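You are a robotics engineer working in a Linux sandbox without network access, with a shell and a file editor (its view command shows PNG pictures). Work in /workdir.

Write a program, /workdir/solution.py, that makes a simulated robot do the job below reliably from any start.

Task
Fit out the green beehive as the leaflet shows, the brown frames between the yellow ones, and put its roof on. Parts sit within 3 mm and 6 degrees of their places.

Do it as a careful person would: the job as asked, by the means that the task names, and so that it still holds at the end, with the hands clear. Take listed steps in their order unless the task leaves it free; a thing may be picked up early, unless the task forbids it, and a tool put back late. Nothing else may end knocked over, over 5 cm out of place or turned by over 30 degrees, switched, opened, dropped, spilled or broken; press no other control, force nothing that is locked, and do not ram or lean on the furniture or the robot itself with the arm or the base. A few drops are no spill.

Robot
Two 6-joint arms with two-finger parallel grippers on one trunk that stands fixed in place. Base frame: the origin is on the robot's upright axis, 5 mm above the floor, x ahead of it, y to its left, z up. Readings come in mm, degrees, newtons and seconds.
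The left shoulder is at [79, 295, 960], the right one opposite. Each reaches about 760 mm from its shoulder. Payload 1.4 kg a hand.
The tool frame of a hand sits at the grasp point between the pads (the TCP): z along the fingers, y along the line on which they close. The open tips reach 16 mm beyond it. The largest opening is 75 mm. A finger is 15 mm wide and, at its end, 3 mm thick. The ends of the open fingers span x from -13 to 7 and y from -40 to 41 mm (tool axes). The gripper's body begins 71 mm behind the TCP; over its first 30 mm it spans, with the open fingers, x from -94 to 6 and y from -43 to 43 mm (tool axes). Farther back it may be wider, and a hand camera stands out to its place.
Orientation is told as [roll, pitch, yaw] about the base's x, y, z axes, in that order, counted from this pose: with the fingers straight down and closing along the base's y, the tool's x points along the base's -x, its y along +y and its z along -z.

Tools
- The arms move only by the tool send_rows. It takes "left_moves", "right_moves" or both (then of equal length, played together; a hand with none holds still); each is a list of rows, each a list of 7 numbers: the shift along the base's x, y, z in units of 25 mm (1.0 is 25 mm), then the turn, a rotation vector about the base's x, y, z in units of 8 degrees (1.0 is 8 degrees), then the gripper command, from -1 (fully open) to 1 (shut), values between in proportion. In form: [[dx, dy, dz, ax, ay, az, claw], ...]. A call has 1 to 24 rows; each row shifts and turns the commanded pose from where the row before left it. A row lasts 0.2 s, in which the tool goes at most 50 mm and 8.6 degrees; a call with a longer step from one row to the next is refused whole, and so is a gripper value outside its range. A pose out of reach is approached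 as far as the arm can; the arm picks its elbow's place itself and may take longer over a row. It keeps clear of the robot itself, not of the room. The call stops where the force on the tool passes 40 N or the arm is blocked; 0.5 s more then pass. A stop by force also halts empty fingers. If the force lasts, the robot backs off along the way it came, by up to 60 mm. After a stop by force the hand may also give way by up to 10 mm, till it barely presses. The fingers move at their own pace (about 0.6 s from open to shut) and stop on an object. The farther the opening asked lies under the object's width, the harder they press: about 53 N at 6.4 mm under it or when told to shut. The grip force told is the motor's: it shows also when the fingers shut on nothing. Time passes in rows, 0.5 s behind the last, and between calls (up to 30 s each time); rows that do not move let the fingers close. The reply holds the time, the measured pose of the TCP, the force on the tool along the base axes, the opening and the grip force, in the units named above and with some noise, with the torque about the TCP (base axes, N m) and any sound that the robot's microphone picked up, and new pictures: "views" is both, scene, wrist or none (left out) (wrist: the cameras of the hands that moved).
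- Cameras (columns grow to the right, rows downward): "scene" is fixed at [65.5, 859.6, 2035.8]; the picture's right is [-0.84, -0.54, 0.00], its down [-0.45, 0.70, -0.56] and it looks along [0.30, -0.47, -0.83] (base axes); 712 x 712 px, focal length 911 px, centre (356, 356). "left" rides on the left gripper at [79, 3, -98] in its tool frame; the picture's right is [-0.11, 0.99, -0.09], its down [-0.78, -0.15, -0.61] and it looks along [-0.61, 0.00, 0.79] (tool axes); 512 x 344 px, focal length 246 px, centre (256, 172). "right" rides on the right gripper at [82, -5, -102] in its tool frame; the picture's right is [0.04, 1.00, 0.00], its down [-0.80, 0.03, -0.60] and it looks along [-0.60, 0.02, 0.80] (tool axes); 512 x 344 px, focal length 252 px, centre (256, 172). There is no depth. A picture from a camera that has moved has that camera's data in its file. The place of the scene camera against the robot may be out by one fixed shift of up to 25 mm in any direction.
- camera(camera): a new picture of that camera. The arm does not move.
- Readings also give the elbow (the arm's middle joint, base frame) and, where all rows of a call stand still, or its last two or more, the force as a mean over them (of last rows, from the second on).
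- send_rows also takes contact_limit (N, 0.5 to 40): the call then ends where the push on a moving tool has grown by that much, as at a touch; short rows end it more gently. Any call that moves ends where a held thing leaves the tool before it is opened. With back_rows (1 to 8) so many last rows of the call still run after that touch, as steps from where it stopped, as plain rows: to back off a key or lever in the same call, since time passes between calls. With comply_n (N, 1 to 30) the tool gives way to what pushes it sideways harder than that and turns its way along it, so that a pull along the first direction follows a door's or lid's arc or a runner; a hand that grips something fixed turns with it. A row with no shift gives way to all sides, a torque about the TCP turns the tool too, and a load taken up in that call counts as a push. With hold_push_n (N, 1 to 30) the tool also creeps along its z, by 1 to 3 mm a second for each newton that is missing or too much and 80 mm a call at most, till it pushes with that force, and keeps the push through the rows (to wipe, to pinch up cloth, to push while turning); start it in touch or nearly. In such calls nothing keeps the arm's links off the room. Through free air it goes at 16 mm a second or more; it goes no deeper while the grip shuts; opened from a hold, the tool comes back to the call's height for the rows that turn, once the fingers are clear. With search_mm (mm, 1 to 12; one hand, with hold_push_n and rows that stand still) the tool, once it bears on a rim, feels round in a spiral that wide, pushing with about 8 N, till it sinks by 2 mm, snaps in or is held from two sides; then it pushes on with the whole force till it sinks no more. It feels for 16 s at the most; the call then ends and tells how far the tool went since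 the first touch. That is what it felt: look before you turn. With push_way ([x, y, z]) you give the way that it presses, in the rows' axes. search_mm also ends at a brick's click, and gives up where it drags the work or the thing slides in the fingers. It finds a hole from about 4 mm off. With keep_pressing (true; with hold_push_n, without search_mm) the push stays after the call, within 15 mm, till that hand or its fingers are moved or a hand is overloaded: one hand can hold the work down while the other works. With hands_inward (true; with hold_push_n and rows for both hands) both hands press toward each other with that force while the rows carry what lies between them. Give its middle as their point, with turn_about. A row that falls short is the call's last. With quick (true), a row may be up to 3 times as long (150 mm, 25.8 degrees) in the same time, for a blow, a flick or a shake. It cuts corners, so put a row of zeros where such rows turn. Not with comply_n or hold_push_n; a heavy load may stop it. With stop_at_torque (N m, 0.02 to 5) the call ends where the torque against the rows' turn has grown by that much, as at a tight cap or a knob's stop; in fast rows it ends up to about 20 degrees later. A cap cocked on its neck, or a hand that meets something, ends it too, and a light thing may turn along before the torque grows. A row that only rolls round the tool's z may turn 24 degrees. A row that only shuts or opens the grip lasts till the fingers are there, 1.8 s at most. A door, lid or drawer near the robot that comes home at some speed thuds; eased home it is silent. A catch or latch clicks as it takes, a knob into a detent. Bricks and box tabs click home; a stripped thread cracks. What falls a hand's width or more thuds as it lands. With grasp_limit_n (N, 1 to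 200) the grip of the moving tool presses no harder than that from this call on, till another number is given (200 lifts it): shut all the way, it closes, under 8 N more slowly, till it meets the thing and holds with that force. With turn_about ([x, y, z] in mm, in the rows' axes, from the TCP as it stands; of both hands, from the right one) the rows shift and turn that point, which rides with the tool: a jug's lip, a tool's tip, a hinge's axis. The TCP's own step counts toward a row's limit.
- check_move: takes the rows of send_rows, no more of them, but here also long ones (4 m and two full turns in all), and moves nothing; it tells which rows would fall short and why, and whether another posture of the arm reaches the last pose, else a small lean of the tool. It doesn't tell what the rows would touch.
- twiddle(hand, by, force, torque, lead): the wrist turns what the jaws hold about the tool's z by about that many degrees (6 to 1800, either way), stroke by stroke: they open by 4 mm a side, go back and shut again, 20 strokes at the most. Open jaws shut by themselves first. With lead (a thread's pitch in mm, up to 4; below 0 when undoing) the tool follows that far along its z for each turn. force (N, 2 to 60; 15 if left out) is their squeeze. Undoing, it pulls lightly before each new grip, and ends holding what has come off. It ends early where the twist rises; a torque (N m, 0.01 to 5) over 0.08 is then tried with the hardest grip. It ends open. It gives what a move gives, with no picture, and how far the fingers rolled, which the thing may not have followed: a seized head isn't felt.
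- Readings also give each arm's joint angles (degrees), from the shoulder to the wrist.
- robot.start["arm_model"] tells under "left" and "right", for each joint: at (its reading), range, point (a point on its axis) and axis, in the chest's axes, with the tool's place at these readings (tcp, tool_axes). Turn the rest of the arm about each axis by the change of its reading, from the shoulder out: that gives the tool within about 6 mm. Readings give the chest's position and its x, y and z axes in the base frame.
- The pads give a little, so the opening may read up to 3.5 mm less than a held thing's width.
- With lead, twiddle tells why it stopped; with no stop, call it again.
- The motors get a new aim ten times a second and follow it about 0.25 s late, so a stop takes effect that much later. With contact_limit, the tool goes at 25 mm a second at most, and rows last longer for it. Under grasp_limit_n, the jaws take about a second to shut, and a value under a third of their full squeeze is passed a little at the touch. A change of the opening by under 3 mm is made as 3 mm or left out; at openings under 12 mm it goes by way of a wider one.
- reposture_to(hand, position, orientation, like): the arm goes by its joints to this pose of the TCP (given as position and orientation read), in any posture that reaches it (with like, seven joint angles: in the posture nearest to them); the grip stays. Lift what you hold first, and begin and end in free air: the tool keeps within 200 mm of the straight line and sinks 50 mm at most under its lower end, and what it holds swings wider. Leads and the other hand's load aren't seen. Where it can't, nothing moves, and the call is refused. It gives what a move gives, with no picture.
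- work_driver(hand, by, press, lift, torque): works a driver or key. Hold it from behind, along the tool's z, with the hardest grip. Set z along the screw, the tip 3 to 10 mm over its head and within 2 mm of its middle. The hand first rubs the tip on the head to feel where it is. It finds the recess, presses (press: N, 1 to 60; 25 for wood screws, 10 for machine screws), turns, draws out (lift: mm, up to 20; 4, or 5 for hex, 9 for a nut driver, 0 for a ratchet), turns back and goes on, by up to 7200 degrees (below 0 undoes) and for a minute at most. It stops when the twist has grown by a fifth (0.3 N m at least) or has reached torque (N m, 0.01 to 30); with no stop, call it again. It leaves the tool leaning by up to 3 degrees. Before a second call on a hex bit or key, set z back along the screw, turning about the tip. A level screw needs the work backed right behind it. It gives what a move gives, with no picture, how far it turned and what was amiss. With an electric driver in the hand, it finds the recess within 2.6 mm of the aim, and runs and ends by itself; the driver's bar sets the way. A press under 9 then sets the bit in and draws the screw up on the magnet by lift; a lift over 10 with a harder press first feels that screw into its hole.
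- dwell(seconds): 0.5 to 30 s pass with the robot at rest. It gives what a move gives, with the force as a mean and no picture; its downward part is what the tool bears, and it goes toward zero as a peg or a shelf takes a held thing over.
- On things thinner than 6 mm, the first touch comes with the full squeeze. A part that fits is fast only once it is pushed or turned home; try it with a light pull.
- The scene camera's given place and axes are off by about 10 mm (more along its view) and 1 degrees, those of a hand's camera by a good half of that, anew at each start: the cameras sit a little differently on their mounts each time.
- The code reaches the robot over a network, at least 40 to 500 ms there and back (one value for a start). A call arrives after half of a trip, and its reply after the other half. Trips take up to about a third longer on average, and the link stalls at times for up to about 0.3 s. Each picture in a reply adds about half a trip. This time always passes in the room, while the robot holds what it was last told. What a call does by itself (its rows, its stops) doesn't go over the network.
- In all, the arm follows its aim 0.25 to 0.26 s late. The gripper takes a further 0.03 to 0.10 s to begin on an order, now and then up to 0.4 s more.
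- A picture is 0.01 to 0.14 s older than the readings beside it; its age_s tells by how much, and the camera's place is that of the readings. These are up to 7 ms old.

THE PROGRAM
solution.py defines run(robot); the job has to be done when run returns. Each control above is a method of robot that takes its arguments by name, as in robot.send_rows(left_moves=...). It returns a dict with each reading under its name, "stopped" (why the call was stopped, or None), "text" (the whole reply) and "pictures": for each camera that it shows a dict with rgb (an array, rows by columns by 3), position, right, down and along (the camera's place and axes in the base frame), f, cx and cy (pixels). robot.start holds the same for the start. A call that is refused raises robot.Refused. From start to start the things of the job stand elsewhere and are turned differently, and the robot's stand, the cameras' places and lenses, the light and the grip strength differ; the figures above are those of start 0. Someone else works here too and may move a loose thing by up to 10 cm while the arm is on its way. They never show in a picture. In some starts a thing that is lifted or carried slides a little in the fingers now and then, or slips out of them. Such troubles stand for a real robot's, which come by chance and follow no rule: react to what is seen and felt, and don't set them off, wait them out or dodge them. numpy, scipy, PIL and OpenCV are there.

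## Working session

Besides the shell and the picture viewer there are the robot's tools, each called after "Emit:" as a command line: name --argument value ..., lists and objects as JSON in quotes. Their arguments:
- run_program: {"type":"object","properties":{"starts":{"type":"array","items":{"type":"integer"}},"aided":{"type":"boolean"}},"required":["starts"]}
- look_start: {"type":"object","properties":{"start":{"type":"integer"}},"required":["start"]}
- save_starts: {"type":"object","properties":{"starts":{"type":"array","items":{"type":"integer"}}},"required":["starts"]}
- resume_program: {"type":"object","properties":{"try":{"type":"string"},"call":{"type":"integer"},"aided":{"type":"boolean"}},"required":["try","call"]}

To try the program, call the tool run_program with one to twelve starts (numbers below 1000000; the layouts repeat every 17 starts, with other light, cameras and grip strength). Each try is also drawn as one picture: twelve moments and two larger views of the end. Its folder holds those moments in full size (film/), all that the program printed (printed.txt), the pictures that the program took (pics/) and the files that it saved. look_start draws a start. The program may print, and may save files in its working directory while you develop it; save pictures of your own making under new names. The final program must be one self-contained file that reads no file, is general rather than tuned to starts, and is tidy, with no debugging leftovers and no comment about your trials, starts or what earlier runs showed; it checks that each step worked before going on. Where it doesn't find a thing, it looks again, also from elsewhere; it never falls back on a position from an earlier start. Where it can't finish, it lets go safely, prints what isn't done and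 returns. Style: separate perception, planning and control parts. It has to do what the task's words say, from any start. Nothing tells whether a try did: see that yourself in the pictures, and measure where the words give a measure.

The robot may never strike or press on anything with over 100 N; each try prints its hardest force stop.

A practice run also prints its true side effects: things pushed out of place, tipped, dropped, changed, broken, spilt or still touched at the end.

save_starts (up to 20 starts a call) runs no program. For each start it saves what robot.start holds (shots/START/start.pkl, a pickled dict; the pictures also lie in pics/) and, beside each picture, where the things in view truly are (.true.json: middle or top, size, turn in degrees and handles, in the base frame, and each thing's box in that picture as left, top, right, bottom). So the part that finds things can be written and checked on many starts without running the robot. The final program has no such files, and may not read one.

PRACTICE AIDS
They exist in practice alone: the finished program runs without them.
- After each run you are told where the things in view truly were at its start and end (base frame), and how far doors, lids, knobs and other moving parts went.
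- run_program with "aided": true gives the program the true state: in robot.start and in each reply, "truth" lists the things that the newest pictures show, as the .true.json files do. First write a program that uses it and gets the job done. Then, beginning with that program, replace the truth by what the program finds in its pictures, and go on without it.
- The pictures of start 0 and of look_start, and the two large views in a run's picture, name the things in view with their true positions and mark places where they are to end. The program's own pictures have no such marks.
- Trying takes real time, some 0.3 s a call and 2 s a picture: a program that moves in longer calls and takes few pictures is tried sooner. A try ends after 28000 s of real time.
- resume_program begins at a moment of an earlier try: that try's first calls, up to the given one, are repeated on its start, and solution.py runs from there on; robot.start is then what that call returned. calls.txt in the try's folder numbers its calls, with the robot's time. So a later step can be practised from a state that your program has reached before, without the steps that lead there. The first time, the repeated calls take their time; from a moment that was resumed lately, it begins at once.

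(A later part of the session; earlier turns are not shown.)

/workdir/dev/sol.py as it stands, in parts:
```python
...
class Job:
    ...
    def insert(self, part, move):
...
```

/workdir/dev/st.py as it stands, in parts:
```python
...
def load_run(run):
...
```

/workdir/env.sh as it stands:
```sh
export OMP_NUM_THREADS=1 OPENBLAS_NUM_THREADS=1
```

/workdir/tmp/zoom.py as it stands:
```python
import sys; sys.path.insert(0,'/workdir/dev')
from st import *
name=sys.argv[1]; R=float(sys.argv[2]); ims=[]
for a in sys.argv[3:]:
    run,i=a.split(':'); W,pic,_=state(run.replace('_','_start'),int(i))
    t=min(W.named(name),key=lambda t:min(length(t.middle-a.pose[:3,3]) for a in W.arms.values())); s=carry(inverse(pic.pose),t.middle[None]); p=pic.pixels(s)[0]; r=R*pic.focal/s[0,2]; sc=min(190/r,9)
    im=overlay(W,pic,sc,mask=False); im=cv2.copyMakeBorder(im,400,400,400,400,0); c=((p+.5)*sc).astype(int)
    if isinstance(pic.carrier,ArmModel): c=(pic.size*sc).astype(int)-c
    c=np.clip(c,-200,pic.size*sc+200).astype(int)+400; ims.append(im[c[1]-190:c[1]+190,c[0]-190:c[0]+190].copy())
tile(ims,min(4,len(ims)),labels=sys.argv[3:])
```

View /workdir/tmp/a.png

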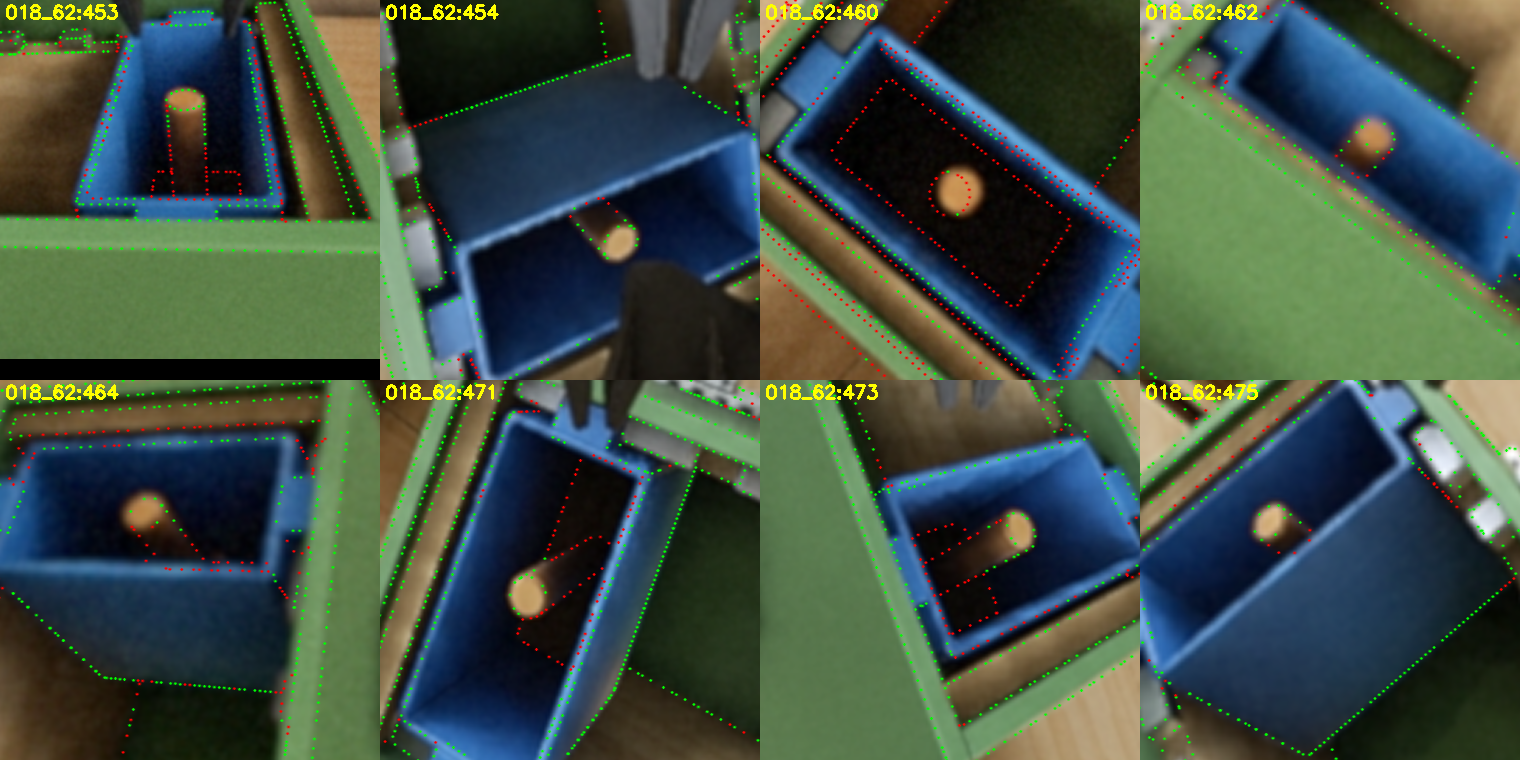

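```bash
cd /workdir; cat src/b_shapes.py
```

```text
# ======================================================================================================
# Models: the kit
# ======================================================================================================

# Looks of each material as (log brightness, log red/green, log green/blue): the mean on faces that are
# turned up, the mean on the others, and the spread.
MATERIALS = {
    'table': ((-0.50, 0.14, 0.32), (-0.50, 0.14, 0.32), (0.40, 0.06, 0.08)),
    'black': ((-2.00, 0.03, 0.12), (-2.00, 0.03, 0.12), (0.30, 0.10, 0.12)),
    'robot': ((-1.40, 0.02, 0.03), (-1.40, 0.02, 0.03), (0.45, 0.09, 0.12)),
    'green': ((-0.85, -0.22, 0.46), (-1.05, -0.23, 0.51), (0.50, 0.09, 0.12)),
    'liner': ((-0.70, 0.18, 0.40), (-0.70, 0.18, 0.40), (0.45, 0.09, 0.13)),
    'metal': ((-0.75, -0.02, 0.13), (-0.86, 0.10, 0.30), (0.38, 0.09, 0.12)),
    'lid': ((-0.65, 0.11, 0.17), (-0.78, 0.12, 0.28), (0.30, 0.07, 0.11)),
    'blue': ((-0.75, -0.38, -0.35), (-1.24, -0.34, -0.34), (0.55, 0.20, 0.18)),
    'cork': ((-0.85, 0.38, 0.49), (-1.35, 0.41, 0.52), (0.30, 0.07, 0.11)),
    'handle': ((-0.65, 0.31, 0.45), (-1.15, 0.40, 0.50), (0.28, 0.08, 0.11)),
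    'board': ((-0.80, 0.28, 0.22), (-1.55, 0.36, 0.29), (0.30, 0.09, 0.10)),
    'pale': ((-0.15, 0.07, 0.19), (-0.80, 0.20, 0.37), (0.33, 0.07, 0.10)),
    'wood': ((-1.21, 0.33, 0.43), (-1.42, 0.40, 0.47), (0.42, 0.08, 0.13)),
    'dark wood': ((-1.30, 0.36, 0.42), (-1.60, 0.36, 0.38), (0.40, 0.09, 0.16)),
    'white': ((-0.08, 0.01, 0.03), (-0.65, 0.08, 0.15), (0.28, 0.06, 0.10)),
    'yellow': ((-0.45, 0.11, 0.97), (-1.00, 0.23, 1.04), (0.38, 0.10, 0.26)),
    'brown': ((-0.90, 0.47, 0.33), (-1.50, 0.54, 0.37), (0.35, 0.11, 0.12)),
    'any bar': ((-0.66, 0.29, 0.62), (-1.30, 0.39, 0.70), (0.40, 0.22, 0.36)),
    'comb': ((-0.70, 0.24, 0.48), (-1.20, 0.27, 0.44), (0.58, 0.12, 0.16)),
    'grating': ((-0.50, 0.06, 0.12), (-1.10, 0.15, 0.25), (0.50, 0.10, 0.17)),
    'vent': ((-0.45, 0.04, 0.08), (-1.00, 0.15, 0.26), (0.38, 0.07, 0.11)),
    'orange': ((-0.65, 0.44, 0.82), (-1.20, 0.70, 0.86), (0.28, 0.12, 0.25)),
    'red': ((-0.99, 1.02, 0.13), (-1.55, 1.13, 0.26), (0.32, 0.26, 0.14)),
}
MATERIAL_INDEX = {name: index for index, name in enumerate(MATERIALS)}
BOX, POST, HOLE = range(3)


def box(xs, ys, zs, material):
    low, high = np.sort([xs, ys, zs]).T
    return BOX, low, high, MATERIAL_INDEX[material]


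def slab(width, depth, zs, material):
    return box((-width / 2, width / 2), (-depth / 2, depth / 2), zs, material)


def post(diameter, zs, material, at=(0, 0), kind=POST):
    """An upright cylinder; as a HOLE it is bored through the first solid of its shape."""
    half = np.array(BOTH_WAYS) * diameter / 2
    return (kind,) + box(at[0] + half, at[1] + half, zs, material)[1:]


class Shape:
    """A union of boxes and upright cylinders, with sample points along their edges."""

    SPACING = 2.0

    def __init__(self, solids):
        self.kind, self.low, self.high, self.material = (np.array(column) for column in zip(*solids))
        self.bounds = np.array([self.low.min(0), self.high.max(0)])
        self.middle = self.bounds.mean(0)
        self.core = np.average((self.low + self.high) / 2, 0, np.prod(self.high - self.low, 1))
        self.radius = length(self.bounds[1] - self.middle)
        lines = [line for solid in zip(self.kind, self.low, self.high) for line in self._lines(*solid)]
        self.edge_points, self.edge_ways = (np.vstack(column) for column in zip(*lines))
        hull = np.vstack([points[np.unique(np.r_[0:len(points):8, -1])] for points, _ in lines])
        self.skin = hull[np.unique(np.round(hull / 4), axis=0, return_index=True)[1]]

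    def _straight(self, first, last):
        count = max(1, int(length(last - first) / self.SPACING))
        shares = (np.arange(count)[:, None] + 0.9) / (count + 0.8)
        return first + shares * (last - first), np.tile(unit(last - first), (count, 1))

    def _lines(self, kind, low, high):
        if kind == BOX:
            corners = grid(*zip(low, high))
            return [self._straight(a, b) for a, b in itertools.combinations(corners, 2) if (a != b).sum() == 1]
        radius = (high[0] - low[0]) / 2
        angles = np.linspace(0, 2 * np.pi, int(2 * np.pi * radius / self.SPACING), endpoint=False)
        spokes = np.c_[np.cos(angles), np.sin(angles), 0 * angles]
        return [(np.r_[low[:2] + radius, z] + radius * spokes, np.cross(Z, spokes)) for z in (low[2], high[2])]

    def rests(self):
        """The turns in which the shape can lie on a table, the steadiest first."""
        planes = ConvexHull(self.skin - self.core).equations
        normals, heights = planes[:, :3], -planes[:, 3]
        steady = ((normals * heights[:, None]) @ normals.T < heights + 0.05).all(1)
        round_one, downs = (self.kind == POST).all(), []
        for down in normals[steady][np.argsort(heights[steady])]:
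            if all((abs(down[2] - other[2]) if round_one else length(down - other)) > 0.25 for other in downs):
                downs.append(down)
        return [turned(1, np.arccos(np.clip(-z, -1, 1))) @ turned(2, -np.arctan2(y, x)) for x, y, z in downs[:6]]

    def edges(self, eye):
        """Points and directions of the edges, with the outlines of the cylinders as seen from `eye`."""
        lines = [(self.edge_points, self.edge_ways)]
        for low, high in zip(self.low[self.kind == POST], self.high[self.kind == POST]):
            radius = (high[0] - low[0]) / 2
            away = eye[:2] - low[:2] - radius
            for side in BOTH_WAYS:
                angle = np.arctan2(away[1], away[0]) + side * np.arccos(radius / max(length(away), radius))
                foot = low[:2] + radius * (1 + np.array([np.cos(angle), np.sin(angle)]))
                lines.append(self._straight(np.r_[foot, low[2]], np.r_[foot, high[2]]))
        return [np.vstack(column) for column in zip(*lines)]

    def cast(self, eye, rays):
        """For each ray: how far it goes, and the material and the outward normal where it ends."""
        rays = np.where(np.abs(rays) < 1e-9, 1e-9, rays)
        first, second = ((bound - eye).T[:, None] / rays.T[..., None]
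                         for bound in (self.low + 0.02, self.high - 0.02))
        near, far = np.minimum(first, second), np.maximum(first, second)
        for i in np.flatnonzero(self.kind != BOX):
            away = eye[:2] - (self.low[i, :2] + self.high[i, :2]) / 2
            radius = (self.high[i, 0] - self.low[i, 0]) / 2 + (0.05 if self.kind[i] == HOLE else -0.05)
            a, b = (rays[:, :2] ** 2).sum(1), rays[:, :2] @ away
            square = b * b - a * (away @ away - radius ** 2)
            root = np.where(square > 0, np.sqrt(np.abs(square)), -1e3)
            near[:2, :, i], far[:2, :, i] = (-b - root) / a, (-b + root) / a
        entry = near.max(0)
        for i in np.flatnonzero(self.kind == HOLE):
            inside = (entry[:, 0] >= near[0, :, i]) & (entry[:, 0] <= far[0, :, i])
            entry[inside, 0] = near[0, inside, 0] = far[0, inside, i]
            entry[:, i] = np.inf
        entry[(entry > far.min(0)) | (entry < 0)] = np.inf
        each, solid = np.arange(len(rays)), entry.argmin(1)
        normals = -np.sign(rays) * np.eye(3)[near[:, each, solid].argmax(0)]
        return entry[each, solid], self.material[solid], normals

    def distance(self, points):
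        """The signed distance of points from the shape, its holes taken as filled."""
        solid = self.kind != HOLE
        half = (self.high - self.low)[solid] / 2
        offsets = np.abs(points[:, None] - self.low[solid] - half)
        posts = self.kind[solid] == POST
        offsets[:, posts, 0], offsets[:, posts, 1] = length(offsets[:, posts, :2]), 0
        return outside(offsets - half).min(1)


def outside(excess):
    """The signed distance from a box, given by how much a point exceeds its half sizes."""
    return length(np.maximum(excess, 0)) + np.minimum(excess.max(-1), 0)


# The hive's frame has its origin under the middle of the box, the feeder's end at +x, the front at -y.
FRONT, RIM, LEDGE = -70.0, 142.5, 119.0
ENTRANCE_X, VENT_X = -50.2, 55.4
FEED_HOLE, CELL_HOLE = (79.4, 30.1), (-56.2, 0)


def hive_solids():
    solids = [slab(245.2, 140, (0, 14.1), 'green')]
    spacers = [(-105, -100), (-79.8, -66.1), (-45.8, -32.1), (-11.7, 2.2), (22.2, 33.1), (47.5, 69.2),
               (89.5, 105.5)]
    for side in BOTH_WAYS:
        def pair(a, b, middle=0.0):
            return middle + side * a, middle + side * b
        solids += [box((-122.6, 122.6), pair(63.3, 70), (0, RIM), 'green'),
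                   box(pair(116.1, 122.6), (-70, 70), (0, RIM), 'green'),
                   box((-116.1, 116.1), pair(54.1, 63.3), (14.1, LEDGE), 'liner'),
                   box(pair(106.8, 116.1), (-63.3, 63.3), (14.1, 134.9), 'liner'),
                   box(pair(29.3, 42.2, ENTRANCE_X), (FRONT, FRONT - 32.3), (1.4, 7.2), 'metal'),
                   box(pair(35.8, 42.2, ENTRANCE_X), (FRONT, FRONT - 32.3), (7.2, 14.2), 'metal'),
                   box(pair(29.3, 42.2, ENTRANCE_X), (FRONT, FRONT - 28.1), (14.2, 17.1), 'metal')]
        solids += [box(xs, pair(54.1, 63.3), (LEDGE, 125.7), 'metal') for xs in spacers]
        for x in (ENTRANCE_X, VENT_X):
            solids += [box(pair(20.95, 25.1, x), (FRONT, FRONT - 5.55), (21.2, 59.2), 'metal'),
                       box(pair(16.1, 25.1, x), (FRONT - 5.55, FRONT - 8.2), (21.2, 55.4), 'metal')]
    for x in (ENTRANCE_X, VENT_X):
        solids += [box((x - 25.1, x + 25.1), (FRONT, FRONT - 8.2), (18.4, 21.2), 'metal'),
                   box((x - 13, x + 13), (FRONT, FRONT - 0.2), (23.2, 41.5), 'black')]
    return solids


def rack_solids():
    solids = [slab(194, 128, (0, 4.6), 'wood')]
    for ys in ((-64, -55.4), (55.4, 64)):
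        solids.append(box((-97, 97), ys, (92, 112), 'wood'))
        for side in BOTH_WAYS:
            solids.append(box((88 * side, 97 * side), ys, (4.6, 92), 'wood'))
            solids += [box((a * side, b * side), ys, (112, 116.7), 'wood') for a, b in ((8, 27.5), (48.5, 65.5),
                                                                                       (87, 97))]
    return solids


def feeder_solids():
    solids = [slab(46.4, 100.2, (0, 4.3), 'blue')]
    for side in BOTH_WAYS:
        solids += [box((21.3 * side, 23.2 * side), (-50.1, 50.1), (0, 83.7), 'blue'),
                   box((-23.2, 23.2), (48.3 * side, 50.1 * side), (0, 83.7), 'blue'),
                   box((-8.8, 8.8), (50.1 * side, 61.9 * side), (70, 83.7), 'blue')]
    return solids


def frame_solids(material):
    return [slab(17.8, 123.9, (91.9, 105.7), material), slab(17.7, 97.7, (0, 91.9), 'comb')]


def slide_solids(material):
    return [slab(39.9, 4, (0, 59.9), material), box((-6.7, 6.7), (-21.7, -2), (44.4, 59.5), material)]


SHAPES = {name: Shape(solids) for name, solids in {
    'hive': hive_solids(),
    'rack': rack_solids(),
    'holder': [slab(120, 50, (0, 5.1), 'dark wood'), box((-60, 60), (-3.8, 2.2), (5.1, 28), 'dark wood'),
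               box((-60, 60), (7.5, 13.6), (5.1, 28), 'dark wood')],
    'landing board': [slab(70, 52, (0, 5.2), 'white'), box((-14.6, 14.6), (-26, -16.4), (5.2, 21.2), 'white')],
    'entrance slide': slide_solids('yellow'),
    'vent slide': slide_solids('vent'),
    'feeder': feeder_solids(),
    'float': [slab(38.3, 91.5, (0, 6.7), 'cork'), post(11.8, (6.7, 75), 'handle')],
    'excluder': [slab(12, 124, (103.3, 116.8), 'white'), slab(3.4, 105.1, (0, 103.3), 'grating')],
    'any frame': frame_solids('any bar'),
    'brood frame': frame_solids('brown'),
    'honey frame': frame_solids('yellow'),
    'crown board': [slab(229.5, 124.3, (0, 7.5), 'board'), slab(43.5, 15.3, (7.5, 25.2), 'pale'),
                    post(31.9, (0, 7.5), 'board', FEED_HOLE, HOLE), post(22.9, (0, 7.5), 'board', CELL_HOLE, HOLE)],
    'feed bung': [post(39.6, (8.4, 23.8), 'red'), post(29.8, (0, 8.4), 'red')],
    'cell plug': [post(30.7, (8.4, 23.6), 'orange'), post(21, (0, 8.4), 'orange')],
    'roof': [slab(98.7, 16, (39.5, 60.7), 'handle'), slab(261.6, 156.6, (33.5, 39.5), 'lid'),
             slab(262, 156.8, (0, 33.5), 'green')],
}.items()}
```

```bash
cd /workdir; . ./env.sh; a=$(grep "MOVE ('feed bung'" runs/018_start71/trace.txt | head -1 | cut -d' ' -f1); tmp/t 018_71 $a 5000 150 | grep -v lined | head -70
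```

```text
1195 examine 0.00/0 0.00/0
1195 sought honey frame 0.00/0 True [546. 61. 81.]
1195 SEATED honey frame [0.0 0.0 0.0 -0.0 -0.0 -0.0] hive:86/195,85/211,82/190
1195 MOVE ('feed bung', 'r44 w40 [0.0 0.0 19.3]', 4.6, 'seat')
1209 before grasp [-0.8 0.6 0.2 0.0 0.1 0.1] gap 62.3 feed :63/72
1212 lifted [-0.2 0.0 -0.3 -0.0 -1.1 0.0] gap 39.5 feed :74/50
1218 lookout [ -9. 50. 32. 83. -35. -111.]
1226 hover 8.5 aim [0. 0.] [1.3 -0.0 11.5] [-0.1 -0.2 -0.2] max 11.6 hive:81/180,82/296 feed :60/46,60/8
1234 stroke [-0.3 -0.4 2.5] [-0.7 0.1 0.2] max 2.9 hive:82/74,82/293 feed :67/32,41/9
1237 home None [-0.8 1.3 0.9] [0.0 0.0 0.0] max 0.9 hive:84/56,82/275 feed :64/44,52/9
1242 centred [-0.7 0.0 1.7] [-0.3 0.0 0.0] max 1.8 hive:84/61,82/280 feed :61/34,45/8
1247 examine 0.78/87 0.78/87
1247 SEATED feed bung [0.1 0.3 0.1 -0.2 -0.5 -0.0] hive:84/144,82/291 crown:73/136,63/116
1247 MOVE ('cell plug', 'l-24 w31 [-0.0 0.0 19.3]', 2.1, 'seat')
1260 before grasp [0.4 0.1 -0.2 -0.0 -0.0 -0.2] gap 52.6 cell :59/46
1263 lifted [0.1 -0.2 -0.4 -0.1 1.4 -0.1] gap 30.6 cell :66/30
1269 lookout [ 45. -5. 129. -3. -2. 41.]
1277 hover 8.5 aim [0. 0.] [-0.3 0.2 13.8] [-0.4 -0.4 0.1] max 14.0 hive:80/246,84/131 cell :66/30,-
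1284 stroke [-0.5 -0.2 7.9] [-1.2 0.4 -1.0] max 8.2 hive:80/241,84/130 cell :58/29,-
1287 hover 8.5 aim [0.3 0.1] [-0.6 -0.4 7.8] [-0.9 0.1 -0.2] max 8.1 hive:83/256,84/130 cell :57/29,-
1294 stroke [-0.6 -0.5 7.6] [-1.1 0.2 -0.3] max 7.9 hive:86/255,84/130 cell :56/29,-
1297 hover 8.5 aim [0.4 0.2] [-0.7 -0.4 8.3] [-0.7 0.2 -0.1] max 8.5 hive:81/258,84/130 cell :56/30,-
1305 stroke [0.4 -0.2 6.9] [-0.9 0.6 -0.6] max 7.3 hive:73/252,84/128 feed :9/63,- cell :51/30,-
1308 hover 8.5 aim [-0.2 0.8] [-0.0 -0.2 7.8] [-0.5 0.2 -0.4] max 8.0 hive:70/257,84/130 feed :10/61,- cell :58/30,-
1321 stroke [-0.2 -0.0 7.2] [-0.4 0.7 -0.3] max 7.5 hive:72/254,85/130 feed :9/63,- cell :57/30,-
1324 hover 8.5 aim [ 0.1 -1. ] [-0.4 -0.4 7.3] [-0.1 0.2 -0.0] max 7.4 hive:75/255,84/128 feed :9/62,6/4 cell :56/29,-
1336 stroke [-0.3 -0.2 7.0] [0.3 -0.1 0.3] max 7.1 hive:75/254,84/127 feed :10/63,6/4 cell :52/29,-
1339 hover 8.5 aim [0.2 1.1] [-0.5 -0.2 8.8] [-0.1 -0.1 0.1] max 8.9 hive:71/246,85/130 feed :10/60,2/4 cell :57/30,-
1346 stroke [-0.5 -0.2 7.4] [-0.4 0.5 -0.2] max 7.7 hive:74/239,84/130 feed :9/61,- cell :53/30,-
1349 hover 8.5 aim [ 1.2 -0.2] [0.1 -0.3 11.3] [-0.3 0.3 0.1] max 11.5 hive:70/238,84/127 feed :7/60,6/5 cell :61/30,-
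1356 stroke [-0.1 -0.6 7.6] [-1.0 1.0 -1.1] max 8.1 hive:74/233,84/121 feed :7/64,- cell :54/29,-
1359 hover 8.5 aim [-1.4 -0.1] [-1.9 -0.5 16.1] [0.4 0.1 -0.3] max 16.2 hive:74/242,83/109 feed :7/60,- cell :64/29,-
1370 stroke [-0.8 0.0 7.2] [-0.1 0.9 -0.4] max 7.5 hive:72/234,83/106 feed :9/64,- cell :56/29,-
1373 hover 8.5 aim [-0.3 -1.8] [-0.6 -0.2 9.9] [0.1 0.2 -0.0] max 10.0 hive:70/234,84/107 feed :9/62,- cell :53/29,-
1386 stroke [-1.4 -1.8 8.7] [-0.7 0.8 -0.0] max 9.1 hive:74/232,83/107 feed :10/62,- cell :57/29,-
1387 SETBACK the cell plug does not go in
1397 examine 0.04/122 0.04/121
1398 sought feed bung 0.04/121 True [602. 67. 158.]
1398 SEATED feed bung [-10.4 -64.8 9.3 178.3 0.7 -2.3] hive:83/204,83/195,77/208 crown:83/113,84/64,76/111 feed :5/35,4/40,4/46
1398 SETBACK the feed bung does not sit right
1398 MOVE ('cell plug', 'l-25 w32 [-0.2 -0.7 18.7]', 7.0, 'table')
1412 SETBACK no way to bring the feed bung to its place
1412 SETBACK no way to bring the feed bung to its place
1412 SETBACK no way to bring the feed bung to its place
1412 SETBACK no way to bring the feed bung to its place
1412 SETBACK no way to bring the feed bung to its place
1412 SETBACK no way to bring the feed bung to its place
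1412 SETBACK no way to bring the feed bung to its place
```

```bash
cd /workdir; . ./env.sh; cat tmp/tz.py; python tmp/tz.py 018_start71 1270 1330 "hive bung" "cell plug" "crown board" 2>&1 | cut -c1-220 | head -50; grep -E "^ *(129[5-9]|130[0-5]) " runs/018_start71/calls.txt | cut -c1-200
```

```text
import sys; sys.path.insert(0,'/workdir/dev')
from st import *
run=sys.argv[1].replace('_','_start'); d,calls,notes,ev=load_run(run); last={}
for i in range(int(sys.argv[2]),min(len(calls),int(sys.argv[3])+1)):
    r=calls[i][2]
    for t in (r.get('truth') or []) if isinstance(r,dict) else []:
        if any(k in t['name'] for k in sys.argv[4:]):
            v=(t['centre'],t['yaw'],t['foot_top_z'])
            if last.get(t['name'])!=v: print(i,t['name'],*v)
            last[t['name']]=v
Traceback (most recent call last):
  File "/workdir/tmp/tz.py", line 3, in <module>
    run=sys.argv[1].replace('_','_start'); d,calls,notes,ev=load_run(run); last={}
                                                            ~~~~~~~~^^^^^
  File "/workdir/dev/st.py", line 5, in load_run
    d=glob.glob(f'/workdir/runs/{run}')[0]; L=pickle.load(open(d+'/log.pkl','rb')); notes={}
      ~~~~~~~~~~~~~~~~~~~~~~~~~~~~~~~~~^^^
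IndexError: list index out of range
1295 2116.7 s send_rows
1296 2116.9 s camera
1297 2117.2 s camera
1298 2119.8 s send_rows
1299 2121.0 s send_rows
1300 2122.1 s send_rows
1301 2123.3 s send_rows
1302 2124.8 s send_rows
1303 2126.4 s send_rows
1304 2126.6 s camera
1305 2127.0 s camera
```

```bash
cd /workdir; . ./env.sh; python tmp/tz.py 018_71 1230 1400 "bung" "plug" "crown" 2>&1 | cut -c1-120 | head -70; python dev/st.py 1.0 018_71:1296 018_71:1304 018_71:1297 018_71:1305 018_71:1393 018_71:1395
```

```text
1230 crown board [542.0, 72.0, 881.0] -75.0 [868.0, 894.0]
1230 cell plug [321.0, -6.0, 743.0] -85.0 [730.0, 756.0]
1230 feed bung [591.0, 1.0, 890.0] -38.0 [877.0, 904.0]
1231 feed bung [593.0, 2.0, 892.0] -38.0 [878.0, 905.0]
1232 feed bung [592.0, 2.0, 882.0] -38.0 [869.0, 896.0]
1233 feed bung [592.0, 2.0, 882.0] -38.0 [868.0, 896.0]
1235 feed bung [594.0, 3.0, 881.0] -38.0 [867.0, 894.0]
1238 feed bung [593.0, 2.0, 881.0] -38.0 [867.0, 894.0]
1239 feed bung [593.0, 3.0, 881.0] -38.0 [867.0, 894.0]
1240 feed bung [592.0, 2.0, 881.0] -38.0 [868.0, 895.0]
1243 feed bung [593.0, 2.0, 882.0] -38.0 [869.0, 896.0]
1244 feed bung [592.0, 2.0, 880.0] -38.0 [867.0, 892.0]
1261 cell plug [320.0, -5.0, 743.0] -85.0 [730.0, 756.0]
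1262 cell plug [321.0, -6.0, 782.0] -85.0 [770.0, 795.0]
1265 cell plug [465.0, 88.0, 1012.0] -84.0 [996.0, 1028.0]
1268 cell plug [527.0, 126.0, 906.0] -85.0 [893.0, 919.0]
1275 cell plug [527.0, 127.0, 893.0] -85.0 [880.0, 906.0]
1278 cell plug [527.0, 126.0, 892.0] -86.0 [879.0, 905.0]
1279 cell plug [527.0, 127.0, 893.0] -86.0 [880.0, 905.0]
1280 cell plug [527.0, 127.0, 892.0] -86.0 [879.0, 905.0]
1281 cell plug [526.0, 127.0, 887.0] -86.0 [874.0, 900.0]
1282 cell plug [527.0, 127.0, 887.0] -86.0 [874.0, 900.0]
1285 crown board [541.0, 72.0, 881.0] -75.0 [868.0, 894.0]
1285 cell plug [526.0, 127.0, 887.0] -85.0 [874.0, 900.0]
1288 crown board [541.0, 71.0, 882.0] -75.0 [868.0, 896.0]
1288 cell plug [526.0, 127.0, 889.0] -86.0 [876.0, 902.0]
1288 feed bung [592.0, 2.0, 880.0] -38.0 [867.0, 893.0]
1289 crown board [542.0, 71.0, 883.0] -75.0 [868.0, 899.0]
1289 cell plug [527.0, 127.0, 891.0] -85.0 [878.0, 904.0]
1289 feed bung [592.0, 1.0, 880.0] -38.0 [867.0, 894.0]
1291 crown board [542.0, 71.0, 881.0] -75.0 [868.0, 894.0]
1291 cell plug [526.0, 127.0, 887.0] -85.0 [874.0, 900.0]
1291 feed bung [592.0, 1.0, 880.0] -38.0 [867.0, 893.0]
1292 crown board [541.0, 71.0, 881.0] -75.0 [868.0, 894.0]
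1295 crown board [541.0, 71.0, 882.0] -75.0 [868.0, 896.0]
1295 cell plug [526.0, 127.0, 889.0] -85.0 [876.0, 902.0]
1300 crown board [542.0, 71.0, 881.0] -75.0 [868.0, 894.0]
1300 cell plug [527.0, 126.0, 890.0] -85.0 [877.0, 903.0]
1300 feed bung [589.0, 62.0, 893.0] -41.0 [875.0, 910.0]
1301 cell plug [528.0, 126.0, 895.0] -85.0 [882.0, 908.0]
1301 feed bung [602.0, 68.0, 889.0] -97.0 [876.0, 902.0]
1302 cell plug [527.0, 126.0, 887.0] -85.0 [874.0, 900.0]
1303 feed bung [602.0, 69.0, 889.0] -97.0 [876.0, 902.0]
1305 cell plug [527.0, 126.0, 887.0] -86.0 [874.0, 900.0]
1306 crown board [542.0, 72.0, 882.0] -75.0 [868.0, 896.0]
1306 cell plug [527.0, 126.0, 888.0] -85.0 [875.0, 901.0]
1306 feed bung [602.0, 69.0, 889.0] -97.0 [877.0, 902.0]
1309 crown board [542.0, 72.0, 882.0] -75.0 [868.0, 897.0]
1309 cell plug [527.0, 126.0, 889.0] -85.0 [876.0, 902.0]
1309 feed bung [602.0, 69.0, 890.0] -97.0 [877.0, 903.0]
1310 crown board [542.0, 72.0, 883.0] -75.0 [868.0, 898.0]
1310 cell plug [526.0, 127.0, 889.0] -85.0 [876.0, 903.0]
1310 feed bung [602.0, 69.0, 890.0] -97.0 [877.0, 904.0]
1311 crown board [542.0, 72.0, 884.0] -75.0 [868.0, 900.0]
1311 cell plug [527.0, 127.0, 891.0] -85.0 [878.0, 904.0]
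1311 feed bung [602.0, 69.0, 891.0] -97.0 [878.0, 904.0]
1312 crown board [542.0, 72.0, 885.0] -75.0 [868.0, 902.0]
1312 cell plug [527.0, 126.0, 893.0] -85.0 [880.0, 906.0]
1312 feed bung [603.0, 68.0, 892.0] -98.0 [878.0, 906.0]
1313 cell plug [527.0, 127.0, 893.0] -85.0 [880.0, 906.0]
1313 feed bung [602.0, 69.0, 892.0] -97.0 [878.0, 906.0]
1315 crown board [543.0, 71.0, 885.0] -75.0 [868.0, 902.0]
1315 cell plug [528.0, 126.0, 893.0] -85.0 [880.0, 906.0]
1315 feed bung [603.0, 68.0, 892.0] -97.0 [878.0, 906.0]
1316 crown board [543.0, 72.0, 885.0] -75.0 [868.0, 902.0]
1316 cell plug [528.0, 126.0, 893.0] -85.0 [879.0, 906.0]
1317 cell plug [528.0, 126.0, 893.0] -85.0 [880.0, 906.0]
1317 feed bung [603.0, 68.0, 892.0] -98.0 [878.0, 906.0]
1318 crown board [542.0, 72.0, 881.0] -75.0 [868.0, 894.0]
1318 cell plug [527.0, 127.0, 887.0] -85.0 [874.0, 900.0]
```

View /workdir/tmp/a.png

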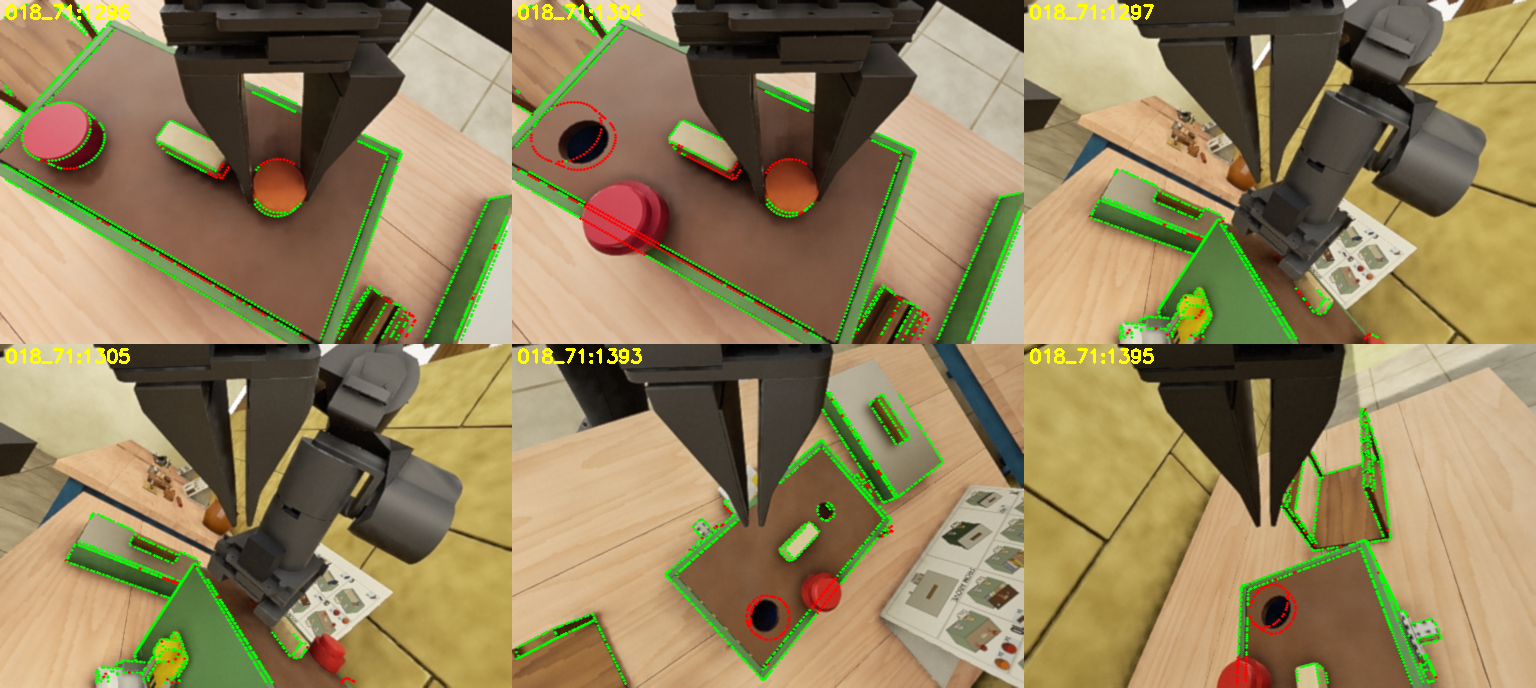

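```bash
cd /workdir; . ./env.sh; for s in 63 65 66 67; do echo "== $s"; a=$(grep "MOVE ('feed bung'" runs/018_start$s/trace.txt | head -1 | cut -d' ' -f1); b=$(grep "MOVE ('roof'" runs/018_start$s/trace.txt | head -1 | cut -d' ' -f1); tmp/t 018_$s $a ${b:-5000} 72 | grep -E "stroke|home|SETB|MOVE|centred" | head -36 | sed 's/ max.*//'; done
```

```text
== 63
881 MOVE ('feed bung', 'l40 w41 [0.0 0.0 19.8]', 4.3, 'seat')
915 stroke [-0.0 -0.1 1.3] [-0.7 0.6 -0.3]
918 home None [0.7 0.5 0.8] [-0.1 0.1 0.1]
923 MOVE ('cell plug', 'l-20 w32 [0.0 -0.0 19.8]', 1.5, 'seat')
933 SETBACK the cell plug is not where it was
933 MOVE ('cell plug', 'l-20 w32 [-0.0 0.0 19.8]', 1.5, 'seat')
973 stroke [-0.4 -0.2 8.6] [-0.6 0.4 0.4]
989 stroke [-0.4 0.0 8.8] [-0.6 0.4 -0.5]
1003 stroke [-0.1 1.0 8.8] [-0.1 -0.0 0.6]
1019 stroke [-0.5 -0.7 9.0] [-0.3 -0.1 0.0]
1032 stroke [0.7 0.4 8.8] [-0.5 0.2 -0.2]
1048 stroke [-0.9 -0.0 8.9] [-0.1 0.8 -0.6]
1058 stroke [0.2 0.7 7.9] [-0.4 0.7 -0.1]
1074 stroke [0.5 -0.1 8.0] [-0.6 0.1 -0.4]
1083 stroke [-1.0 -2.2 9.6] [-0.6 -0.5 0.1]
1084 SETBACK the cell plug does not go in
1093 SETBACK the feed bung does not sit right
1093 MOVE ('cell plug', 'l-21 w32 [-0.3 -0.5 17.9]', 7.0, 'table')
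1106 MOVE ('feed bung', 'l40 w41 [0.0 0.0 19.8]', 5.4, 'seat')
1138 stroke [-0.3 -0.1 8.5] [-0.2 0.3 0.0]
1154 stroke [-1.0 -0.9 8.1] [-0.3 0.3 0.0]
1166 stroke [2.9 1.0 9.1] [0.2 0.0 0.1]
1182 stroke [-0.5 -0.9 8.1] [-0.5 1.3 0.1]
1198 stroke [3.3 2.2 8.7] [0.7 -0.5 -0.0]
1214 stroke [4.3 4.2 9.0] [0.0 -0.5 0.4]
1223 stroke [3.2 2.5 9.6] [-0.4 0.1 -0.1]
1232 stroke [2.1 4.0 9.1] [-0.2 0.3 -0.4]
1242 stroke [0.0 1.5 9.0] [-0.5 0.3 0.0]
1243 SETBACK the feed bung does not go in
1243 MOVE ('feed bung', 'l36 w42 [-1.9 -1.8 13.8]', 11.4, 'table')
1256 MOVE ('feed bung', 'l40 w41 [0.0 0.0 19.8]', 4.3, 'seat')
1292 stroke [1.9 1.5 13.0] [0.3 0.3 -0.0]
1307 stroke [2.4 1.5 12.8] [-0.1 -0.2 1.7]
1321 stroke [1.9 2.0 12.8] [0.6 0.1 -0.0]
1330 stroke [0.6 -0.1 12.4] [0.1 -0.6 -0.1]
1341 stroke [2.5 1.2 12.6] [0.5 -1.0 0.1]
== 65
829 MOVE ('feed bung', 'r-36 w38 [0.0 0.0 18.6]', 3.2, 'seat')
866 stroke [2.2 -0.0 0.6] [-2.3 -8.6 0.2]
869 home None [0.9 0.3 1.2] [1.3 -0.5 0.0]
874 MOVE ('cell plug', 'r32 w30 [-0.0 0.0 18.5]', 4.0, 'seat')
918 stroke [-1.7 3.0 8.8] [0.1 0.8 -0.6]
928 stroke [0.0 -0.5 4.0] [-0.2 -0.2 0.3]
931 home None [-0.6 0.3 0.5] [0.2 0.1 0.0]
936 MOVE ('roof', 'l64 w16 [14.6 0.0 51.2]', 5.1, 'seat')
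== 66
1864 MOVE ('feed bung', 'r-8 w36 [0.0 0.0 17.6]', 2.1, 'seat')
1895 stroke [0.5 -0.3 2.3] [-0.4 -1.2 0.0]
1898 home None [-0.2 0.1 0.3] [0.0 -0.2 0.1]
1903 MOVE ('cell plug', 'r32 w28 [0.0 0.0 17.6]', 5.1, 'seat')
1940 stroke [0.7 -0.2 3.0] [-0.6 -0.4 -0.0]
1943 home None [0.5 0.2 0.5] [0.2 0.7 0.2]
1948 MOVE ('roof', 'l56 w15 [0.0 0.0 48.6]', 9.9, 'table')
== 67
896 MOVE ('feed bung', 'l32 w37 [0.0 0.0 17.7]', 5.0, 'seat')
931 stroke [0.6 0.1 6.3] [-0.1 0.1 0.0]
940 stroke [0.7 0.5 4.6] [-0.4 0.6 0.0]
943 home None [1.0 0.6 4.3] [0.4 -0.5 -0.1]
946 home 2 [0.8 1.0 1.8] [0.6 0.2 0.2]
949 home 6 [0.7 0.6 0.5] [0.6 0.0 0.3]
954 MOVE ('cell plug', 'l12 w28 [0.0 0.0 17.7]', 2.6, 'seat')
992 stroke [0.0 -0.2 4.2] [-0.5 0.6 0.2]
995 home None [0.1 -0.2 -0.3] [0.3 -0.1 -0.2]
1000 MOVE ('roof', 'l28 w15 [0.0 0.0 49.0]', 0.8, 'seat')
```

```bash
cd /workdir; . ./env.sh; python tmp/tz.py 018_63 960 1145 "bung" "plug" "crown" 2>&1 | sed 's/\.0//g; s/ board//; s/feed //; s/cell //; s/[][,]//g' | awk '{printf "%s | ", $0; if(NR%4==0) print ""}' | head -32; python tmp/zoom.py "cell plug" 45 018_63:972 018_63:973 018_63:1057 018_63:1058
```

```text
960 crown 539 85 895 -73 882 909 | 960 plug 523 139 922 109 908 935 | 960 bung 593 14 894 -24 881 907 | 964 plug 520 141 908 109 894 921 | 
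967 plug 523 140 908 109 895 921 | 968 plug 522 140 907 109 894 920 | 970 crown 538 85 895 -73 882 909 | 970 plug 521 141 902 109 889 915 | 
970 bung 593 15 894 -24 881 907 | 977 crown 538 84 895 -74 882 909 | 977 plug 521 141 902 108 889 915 | 977 bung 592 14 894 -24 881 907 | 
982 crown 538 84 896 -74 882 910 | 982 plug 521 141 903 108 890 916 | 984 crown 538 84 896 -74 882 911 | 985 plug 521 141 903 107 890 916 | 
985 bung 592 14 894 -25 881 907 | 986 crown 538 84 895 -74 882 909 | 986 plug 521 141 902 107 889 915 | 986 bung 592 14 894 -24 881 907 | 
987 bung 592 14 894 -25 881 907 | 990 crown 538 84 898 -74 882 913 | 990 plug 521 141 905 107 892 919 | 990 bung 592 14 895 -25 881 908 | 
993 crown 539 84 898 -74 882 913 | 993 plug 522 140 905 107 892 919 | 993 bung 592 13 895 -25 881 908 | 994 crown 538 84 897 -74 882 912 | 
994 plug 521 141 905 107 891 918 | 994 bung 592 14 894 -24 881 908 | 995 crown 537 85 895 -73 882 909 | 995 plug 520 141 906 107 893 919 | 
995 bung 552 -18 906 -57 889 922 | 996 plug 521 142 907 108 893 920 | 996 bung 541 -25 903 -64 890 916 | 997 plug 522 141 909 108 896 923 | 
998 plug 523 140 909 108 895 922 | 999 plug 523 141 908 109 895 922 | 1000 crown 538 85 895 -74 882 909 | 1000 plug 522 141 902 109 889 915 | 
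1004 crown 537 85 895 -73 882 909 | 1004 plug 521 141 902 108 889 915 | 1007 crown 537 84 896 -73 882 910 | 1007 plug 521 141 903 108 890 916 | 
1007 bung 541 -25 903 -64 890 917 | 1008 crown 537 84 897 -73 882 911 | 1008 plug 521 141 904 108 891 917 | 1012 crown 537 84 897 -73 882 912 | 
1012 plug 521 141 905 109 891 918 | 1012 bung 541 -25 904 -64 890 917 | 1013 plug 521 141 907 109 893 920 | 1014 plug 520 141 907 109 893 920 | 
1015 plug 520 141 906 108 893 920 | 1016 crown 537 85 895 -73 882 909 | 1016 plug 520 141 902 108 889 915 | 1016 bung 541 -25 903 -64 890 916 | 
1020 crown 537 84 896 -73 882 910 | 1020 plug 520 141 903 108 890 916 | 1020 bung 541 -25 903 -64 890 917 | 1022 crown 537 85 896 -73 882 910 | 
1023 crown 537 85 895 -73 882 909 | 1023 plug 521 140 908 108 895 921 | 1023 bung 541 -25 903 -64 890 916 | 1024 plug 521 139 908 107 895 921 | 
1025 plug 521 140 909 107 895 922 | 1026 plug 520 139 908 107 895 921 | 1027 plug 521 139 909 108 895 922 | 1028 plug 521 139 908 108 895 921 | 
1029 plug 521 140 902 108 889 915 | 1033 crown 537 85 896 -73 882 910 | 1033 plug 521 140 903 108 889 916 | 1036 bung 541 -25 903 -63 890 916 | 
1037 plug 521 140 903 108 890 916 | 1037 bung 541 -25 903 -63 890 917 | 1038 crown 537 85 898 -73 882 913 | 1038 plug 521 140 905 108 892 918 | 
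1038 bung 541 -25 904 -63 890 917 | 1039 plug 521 141 906 109 892 919 | 1040 plug 520 140 910 108 896 923 | 1041 plug 520 142 910 108 897 924 | 
1042 plug 521 141 910 107 896 923 | 1045 crown 537 85 895 -73 882 909 | 1045 plug 520 142 902 107 889 916 | 1045 bung 541 -25 903 -63 890 916 | 
1046 plug 520 141 902 107 888 916 | 1049 crown 537 84 897 -73 882 913 | 1049 plug 520 141 905 108 892 919 | 1049 bung 541 -26 904 -63 890 917 | 
1052 crown 537 84 898 -73 882 913 | 1053 crown 537 84 897 -73 882 913 | 1054 crown 538 84 895 -74 882 909 | 1054 plug 522 140 907 108 894 921 | 
1054 bung 542 -26 903 -64 890 916 | 1055 plug 521 140 902 108 888 915 | 1056 plug 522 140 902 108 888 915 | 1059 crown 538 83 897 -73 882 912 | 
1059 plug 521 139 904 108 891 917 | 1059 bung 542 -27 903 -64 890 917 | 1065 crown 538 83 899 -73 882 916 | 1065 plug 521 139 907 108 894 920 | 
1065 bung 542 -28 904 -64 890 917 | 1067 plug 521 139 907 107 894 920 | 1071 crown 538 83 895 -73 882 909 | 1071 plug 521 139 902 107 889 915 | 
1071 bung 542 -28 903 -64 890 916 | 1075 crown 538 83 897 -73 882 912 | 1075 plug 520 139 903 108 890 917 | 1075 bung 542 -28 904 -64 890 917 | 
1076 crown 538 83 897 -73 882 911 | 1078 crown 538 83 899 -73 882 915 | 1078 plug 520 139 907 107 893 920 | 1079 crown 538 83 895 -73 882 909 | 
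1079 plug 519 139 906 108 893 919 | 1079 bung 542 -28 903 -64 890 916 | 1080 plug 518 139 903 108 890 916 | 1084 plug 518 139 921 108 908 934 | 
1085 plug 394 408 968 -161 949 987 | 1086 plug 227 463 988 -73 968 1008 | 1097 plug 383 363 864 -78 849 879 | 1100 plug 411 284 785 -79 772 799 | 
1102 plug 409 282 754 -79 741 767 | 1121 bung 542 -27 903 -64 890 916 | 1122 bung 542 -27 930 -64 917 943 | 1125 bung 590 14 926 -63 910 942 | 
1132 bung 590 14 910 -64 893 926 | 1135 bung 589 15 905 -64 888 921 | 1139 bung 588 15 907 -64 891 924 | 1142 bung 592 13 911 -63 895 927 | 
```

View /workdir/tmp/a.png

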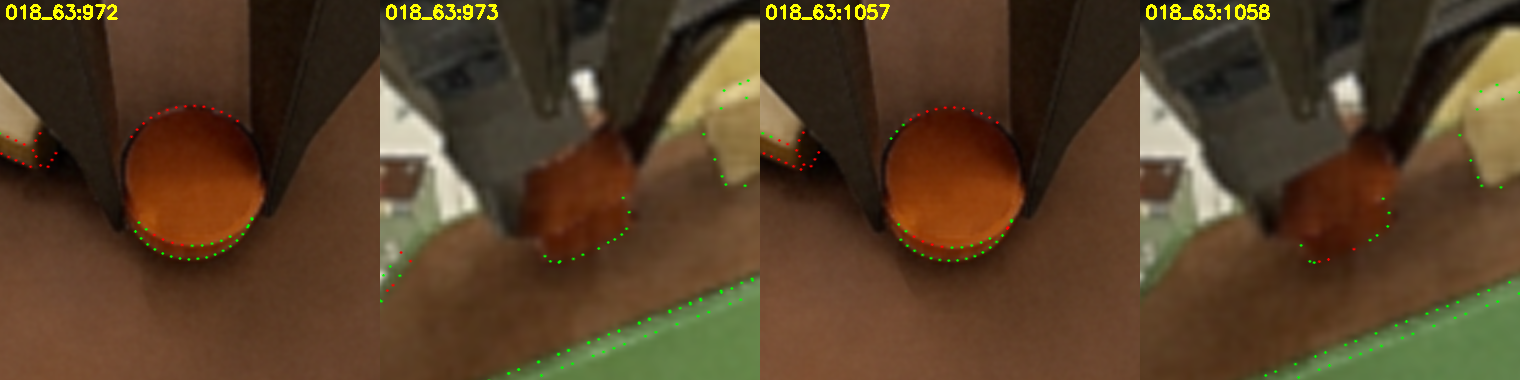

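```bash
cd /workdir; . ./env.sh; tmp/t 018_63 1119 1154 150; python tmp/zoom.py "feed bung" 45 018_63:1123 018_63:1127 018_63:1130 018_63:1131 018_63:1133 018_63:1134 018_63:1137 018_63:1138; cat tmp/hb.py; python - <<'E'
import sys; sys.path.insert(0,'/workdir/dev')
from st import *
d,calls,notes,ev=load_run('018_start63')
for i in (1122,1124,1125,1126,1132,1135):
    print(i,calls[i][0],[t for t in calls[i][2].get('truth') or [] if 'bung' in t['name']], calls[i][2].get('left_finger_gap'))
E
```

```text
1120 before grasp [0.0 -0.6 0.2 -0.4 0.0 -0.2] gap 63.3 hive:86/140 crown:62/58 feed :56/58
1123 lifted [-4.3 0.1 -2.3 -0.1 -4.8 0.1] gap 40.7 feed :58/41
1126 lookout [ 17. 23. 104. 6. 35. 102.]
1134 hover 8.8 aim [0. 0.] [0.3 0.6 13.8] [0.2 -0.2 -0.1] max 13.9 hive:87/129,86/180 feed :41/40,46/11
1134 lined [-0.2 0.2] [0.3 0.6 13.8] [0.2 -0.2 -0.1] max 13.9 
1138 stroke [-0.3 -0.1 8.5] [-0.2 0.3 0.0] max 8.7 hive:87/140,87/182 feed :43/32,44/8
1141 hover 8.8 aim [ 0.1 -0.2] [-1.5 -1.4 11.2] [-0.4 0.5 -0.0] max 11.5 hive:87/135,86/182 feed :41/41,54/10
1150 lined [-0.3 -0.7] [0.1 -0.4 13.7] [0.1 0.0 -0.0] max 13.7 
1154 stroke [-1.0 -0.9 8.1] [-0.3 0.3 0.0] max 8.3 hive:87/138,87/182 feed :49/29,54/10
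import sys; sys.path.insert(0,'/workdir/dev')
from st import *
run=sys.argv[1].replace('_','_start'); d,calls,notes,ev=load_run(run); name=sys.argv[4]
for i in sorted(notes):
    if int(sys.argv[2])<=i<=int(sys.argv[3]):
        W=world_from(pickle.loads(zlib.decompress(notes[i][2]))); W.belief.mean=notes[i][3]; p=W[name]
        t=[x for x in calls[i][2]['truth'] if name in x['name']]
        if not t: continue
        t=t[0]; c=carry(p.pose,p.corners)[:,2]; tab=min(x['foot_top_z'][0] for x in calls[0][2]['truth'])
        print(i,notes[i][1][0],'held' if isinstance(p.parent,ArmModel) else '',(W.belief.mean[p.slot]/[1,1,1,DEG,DEG,DEG]).round(1),'z',c.min().round(1),c.max().round(1),'true',np.array(t['foot_top_z'])-tab,round(p.scale,3),t['size'] if i==min(notes) else '')
print(t)
1122 send_rows [{'name': 'feed bung', 'centre': [542.0, -27.0, 930.0], 'size': [42.0, 42.0, 26.0], 'yaw': -64.0, 'tilt': 180, 'foot_top_z': [917.0, 943.0]}] 40.7
1124 camera [{'name': 'feed bung', 'centre': [542.0, -27.0, 930.0], 'size': [42.0, 42.0, 26.0], 'yaw': -64.0, 'tilt': 180, 'foot_top_z': [917.0, 943.0]}] None
1125 send_rows [{'name': 'feed bung', 'centre': [590.0, 14.0, 926.0], 'size': [42.0, 42.0, 26.0], 'yaw': -63.0, 'tilt': 174, 'foot_top_z': [910.0, 942.0]}] 40.7
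1126 camera [{'name': 'feed bung', 'centre': [590.0, 14.0, 926.0], 'size': [42.0, 42.0, 26.0], 'yaw': -63.0, 'tilt': 174, 'foot_top_z': [910.0, 942.0]}] None
1132 send_rows [{'name': 'feed bung', 'centre': [590.0, 14.0, 910.0], 'size': [42.0, 42.0, 26.0], 'yaw': -64.0, 'tilt': 173, 'foot_top_z': [893.0, 926.0]}] 40.7
1135 send_rows [{'name': 'feed bung', 'centre': [589.0, 15.0, 905.0], 'size': [42.0, 42.0, 26.0], 'yaw': -64.0, 'tilt': 173, 'foot_top_z': [888.0, 921.0]}] 40.7
```

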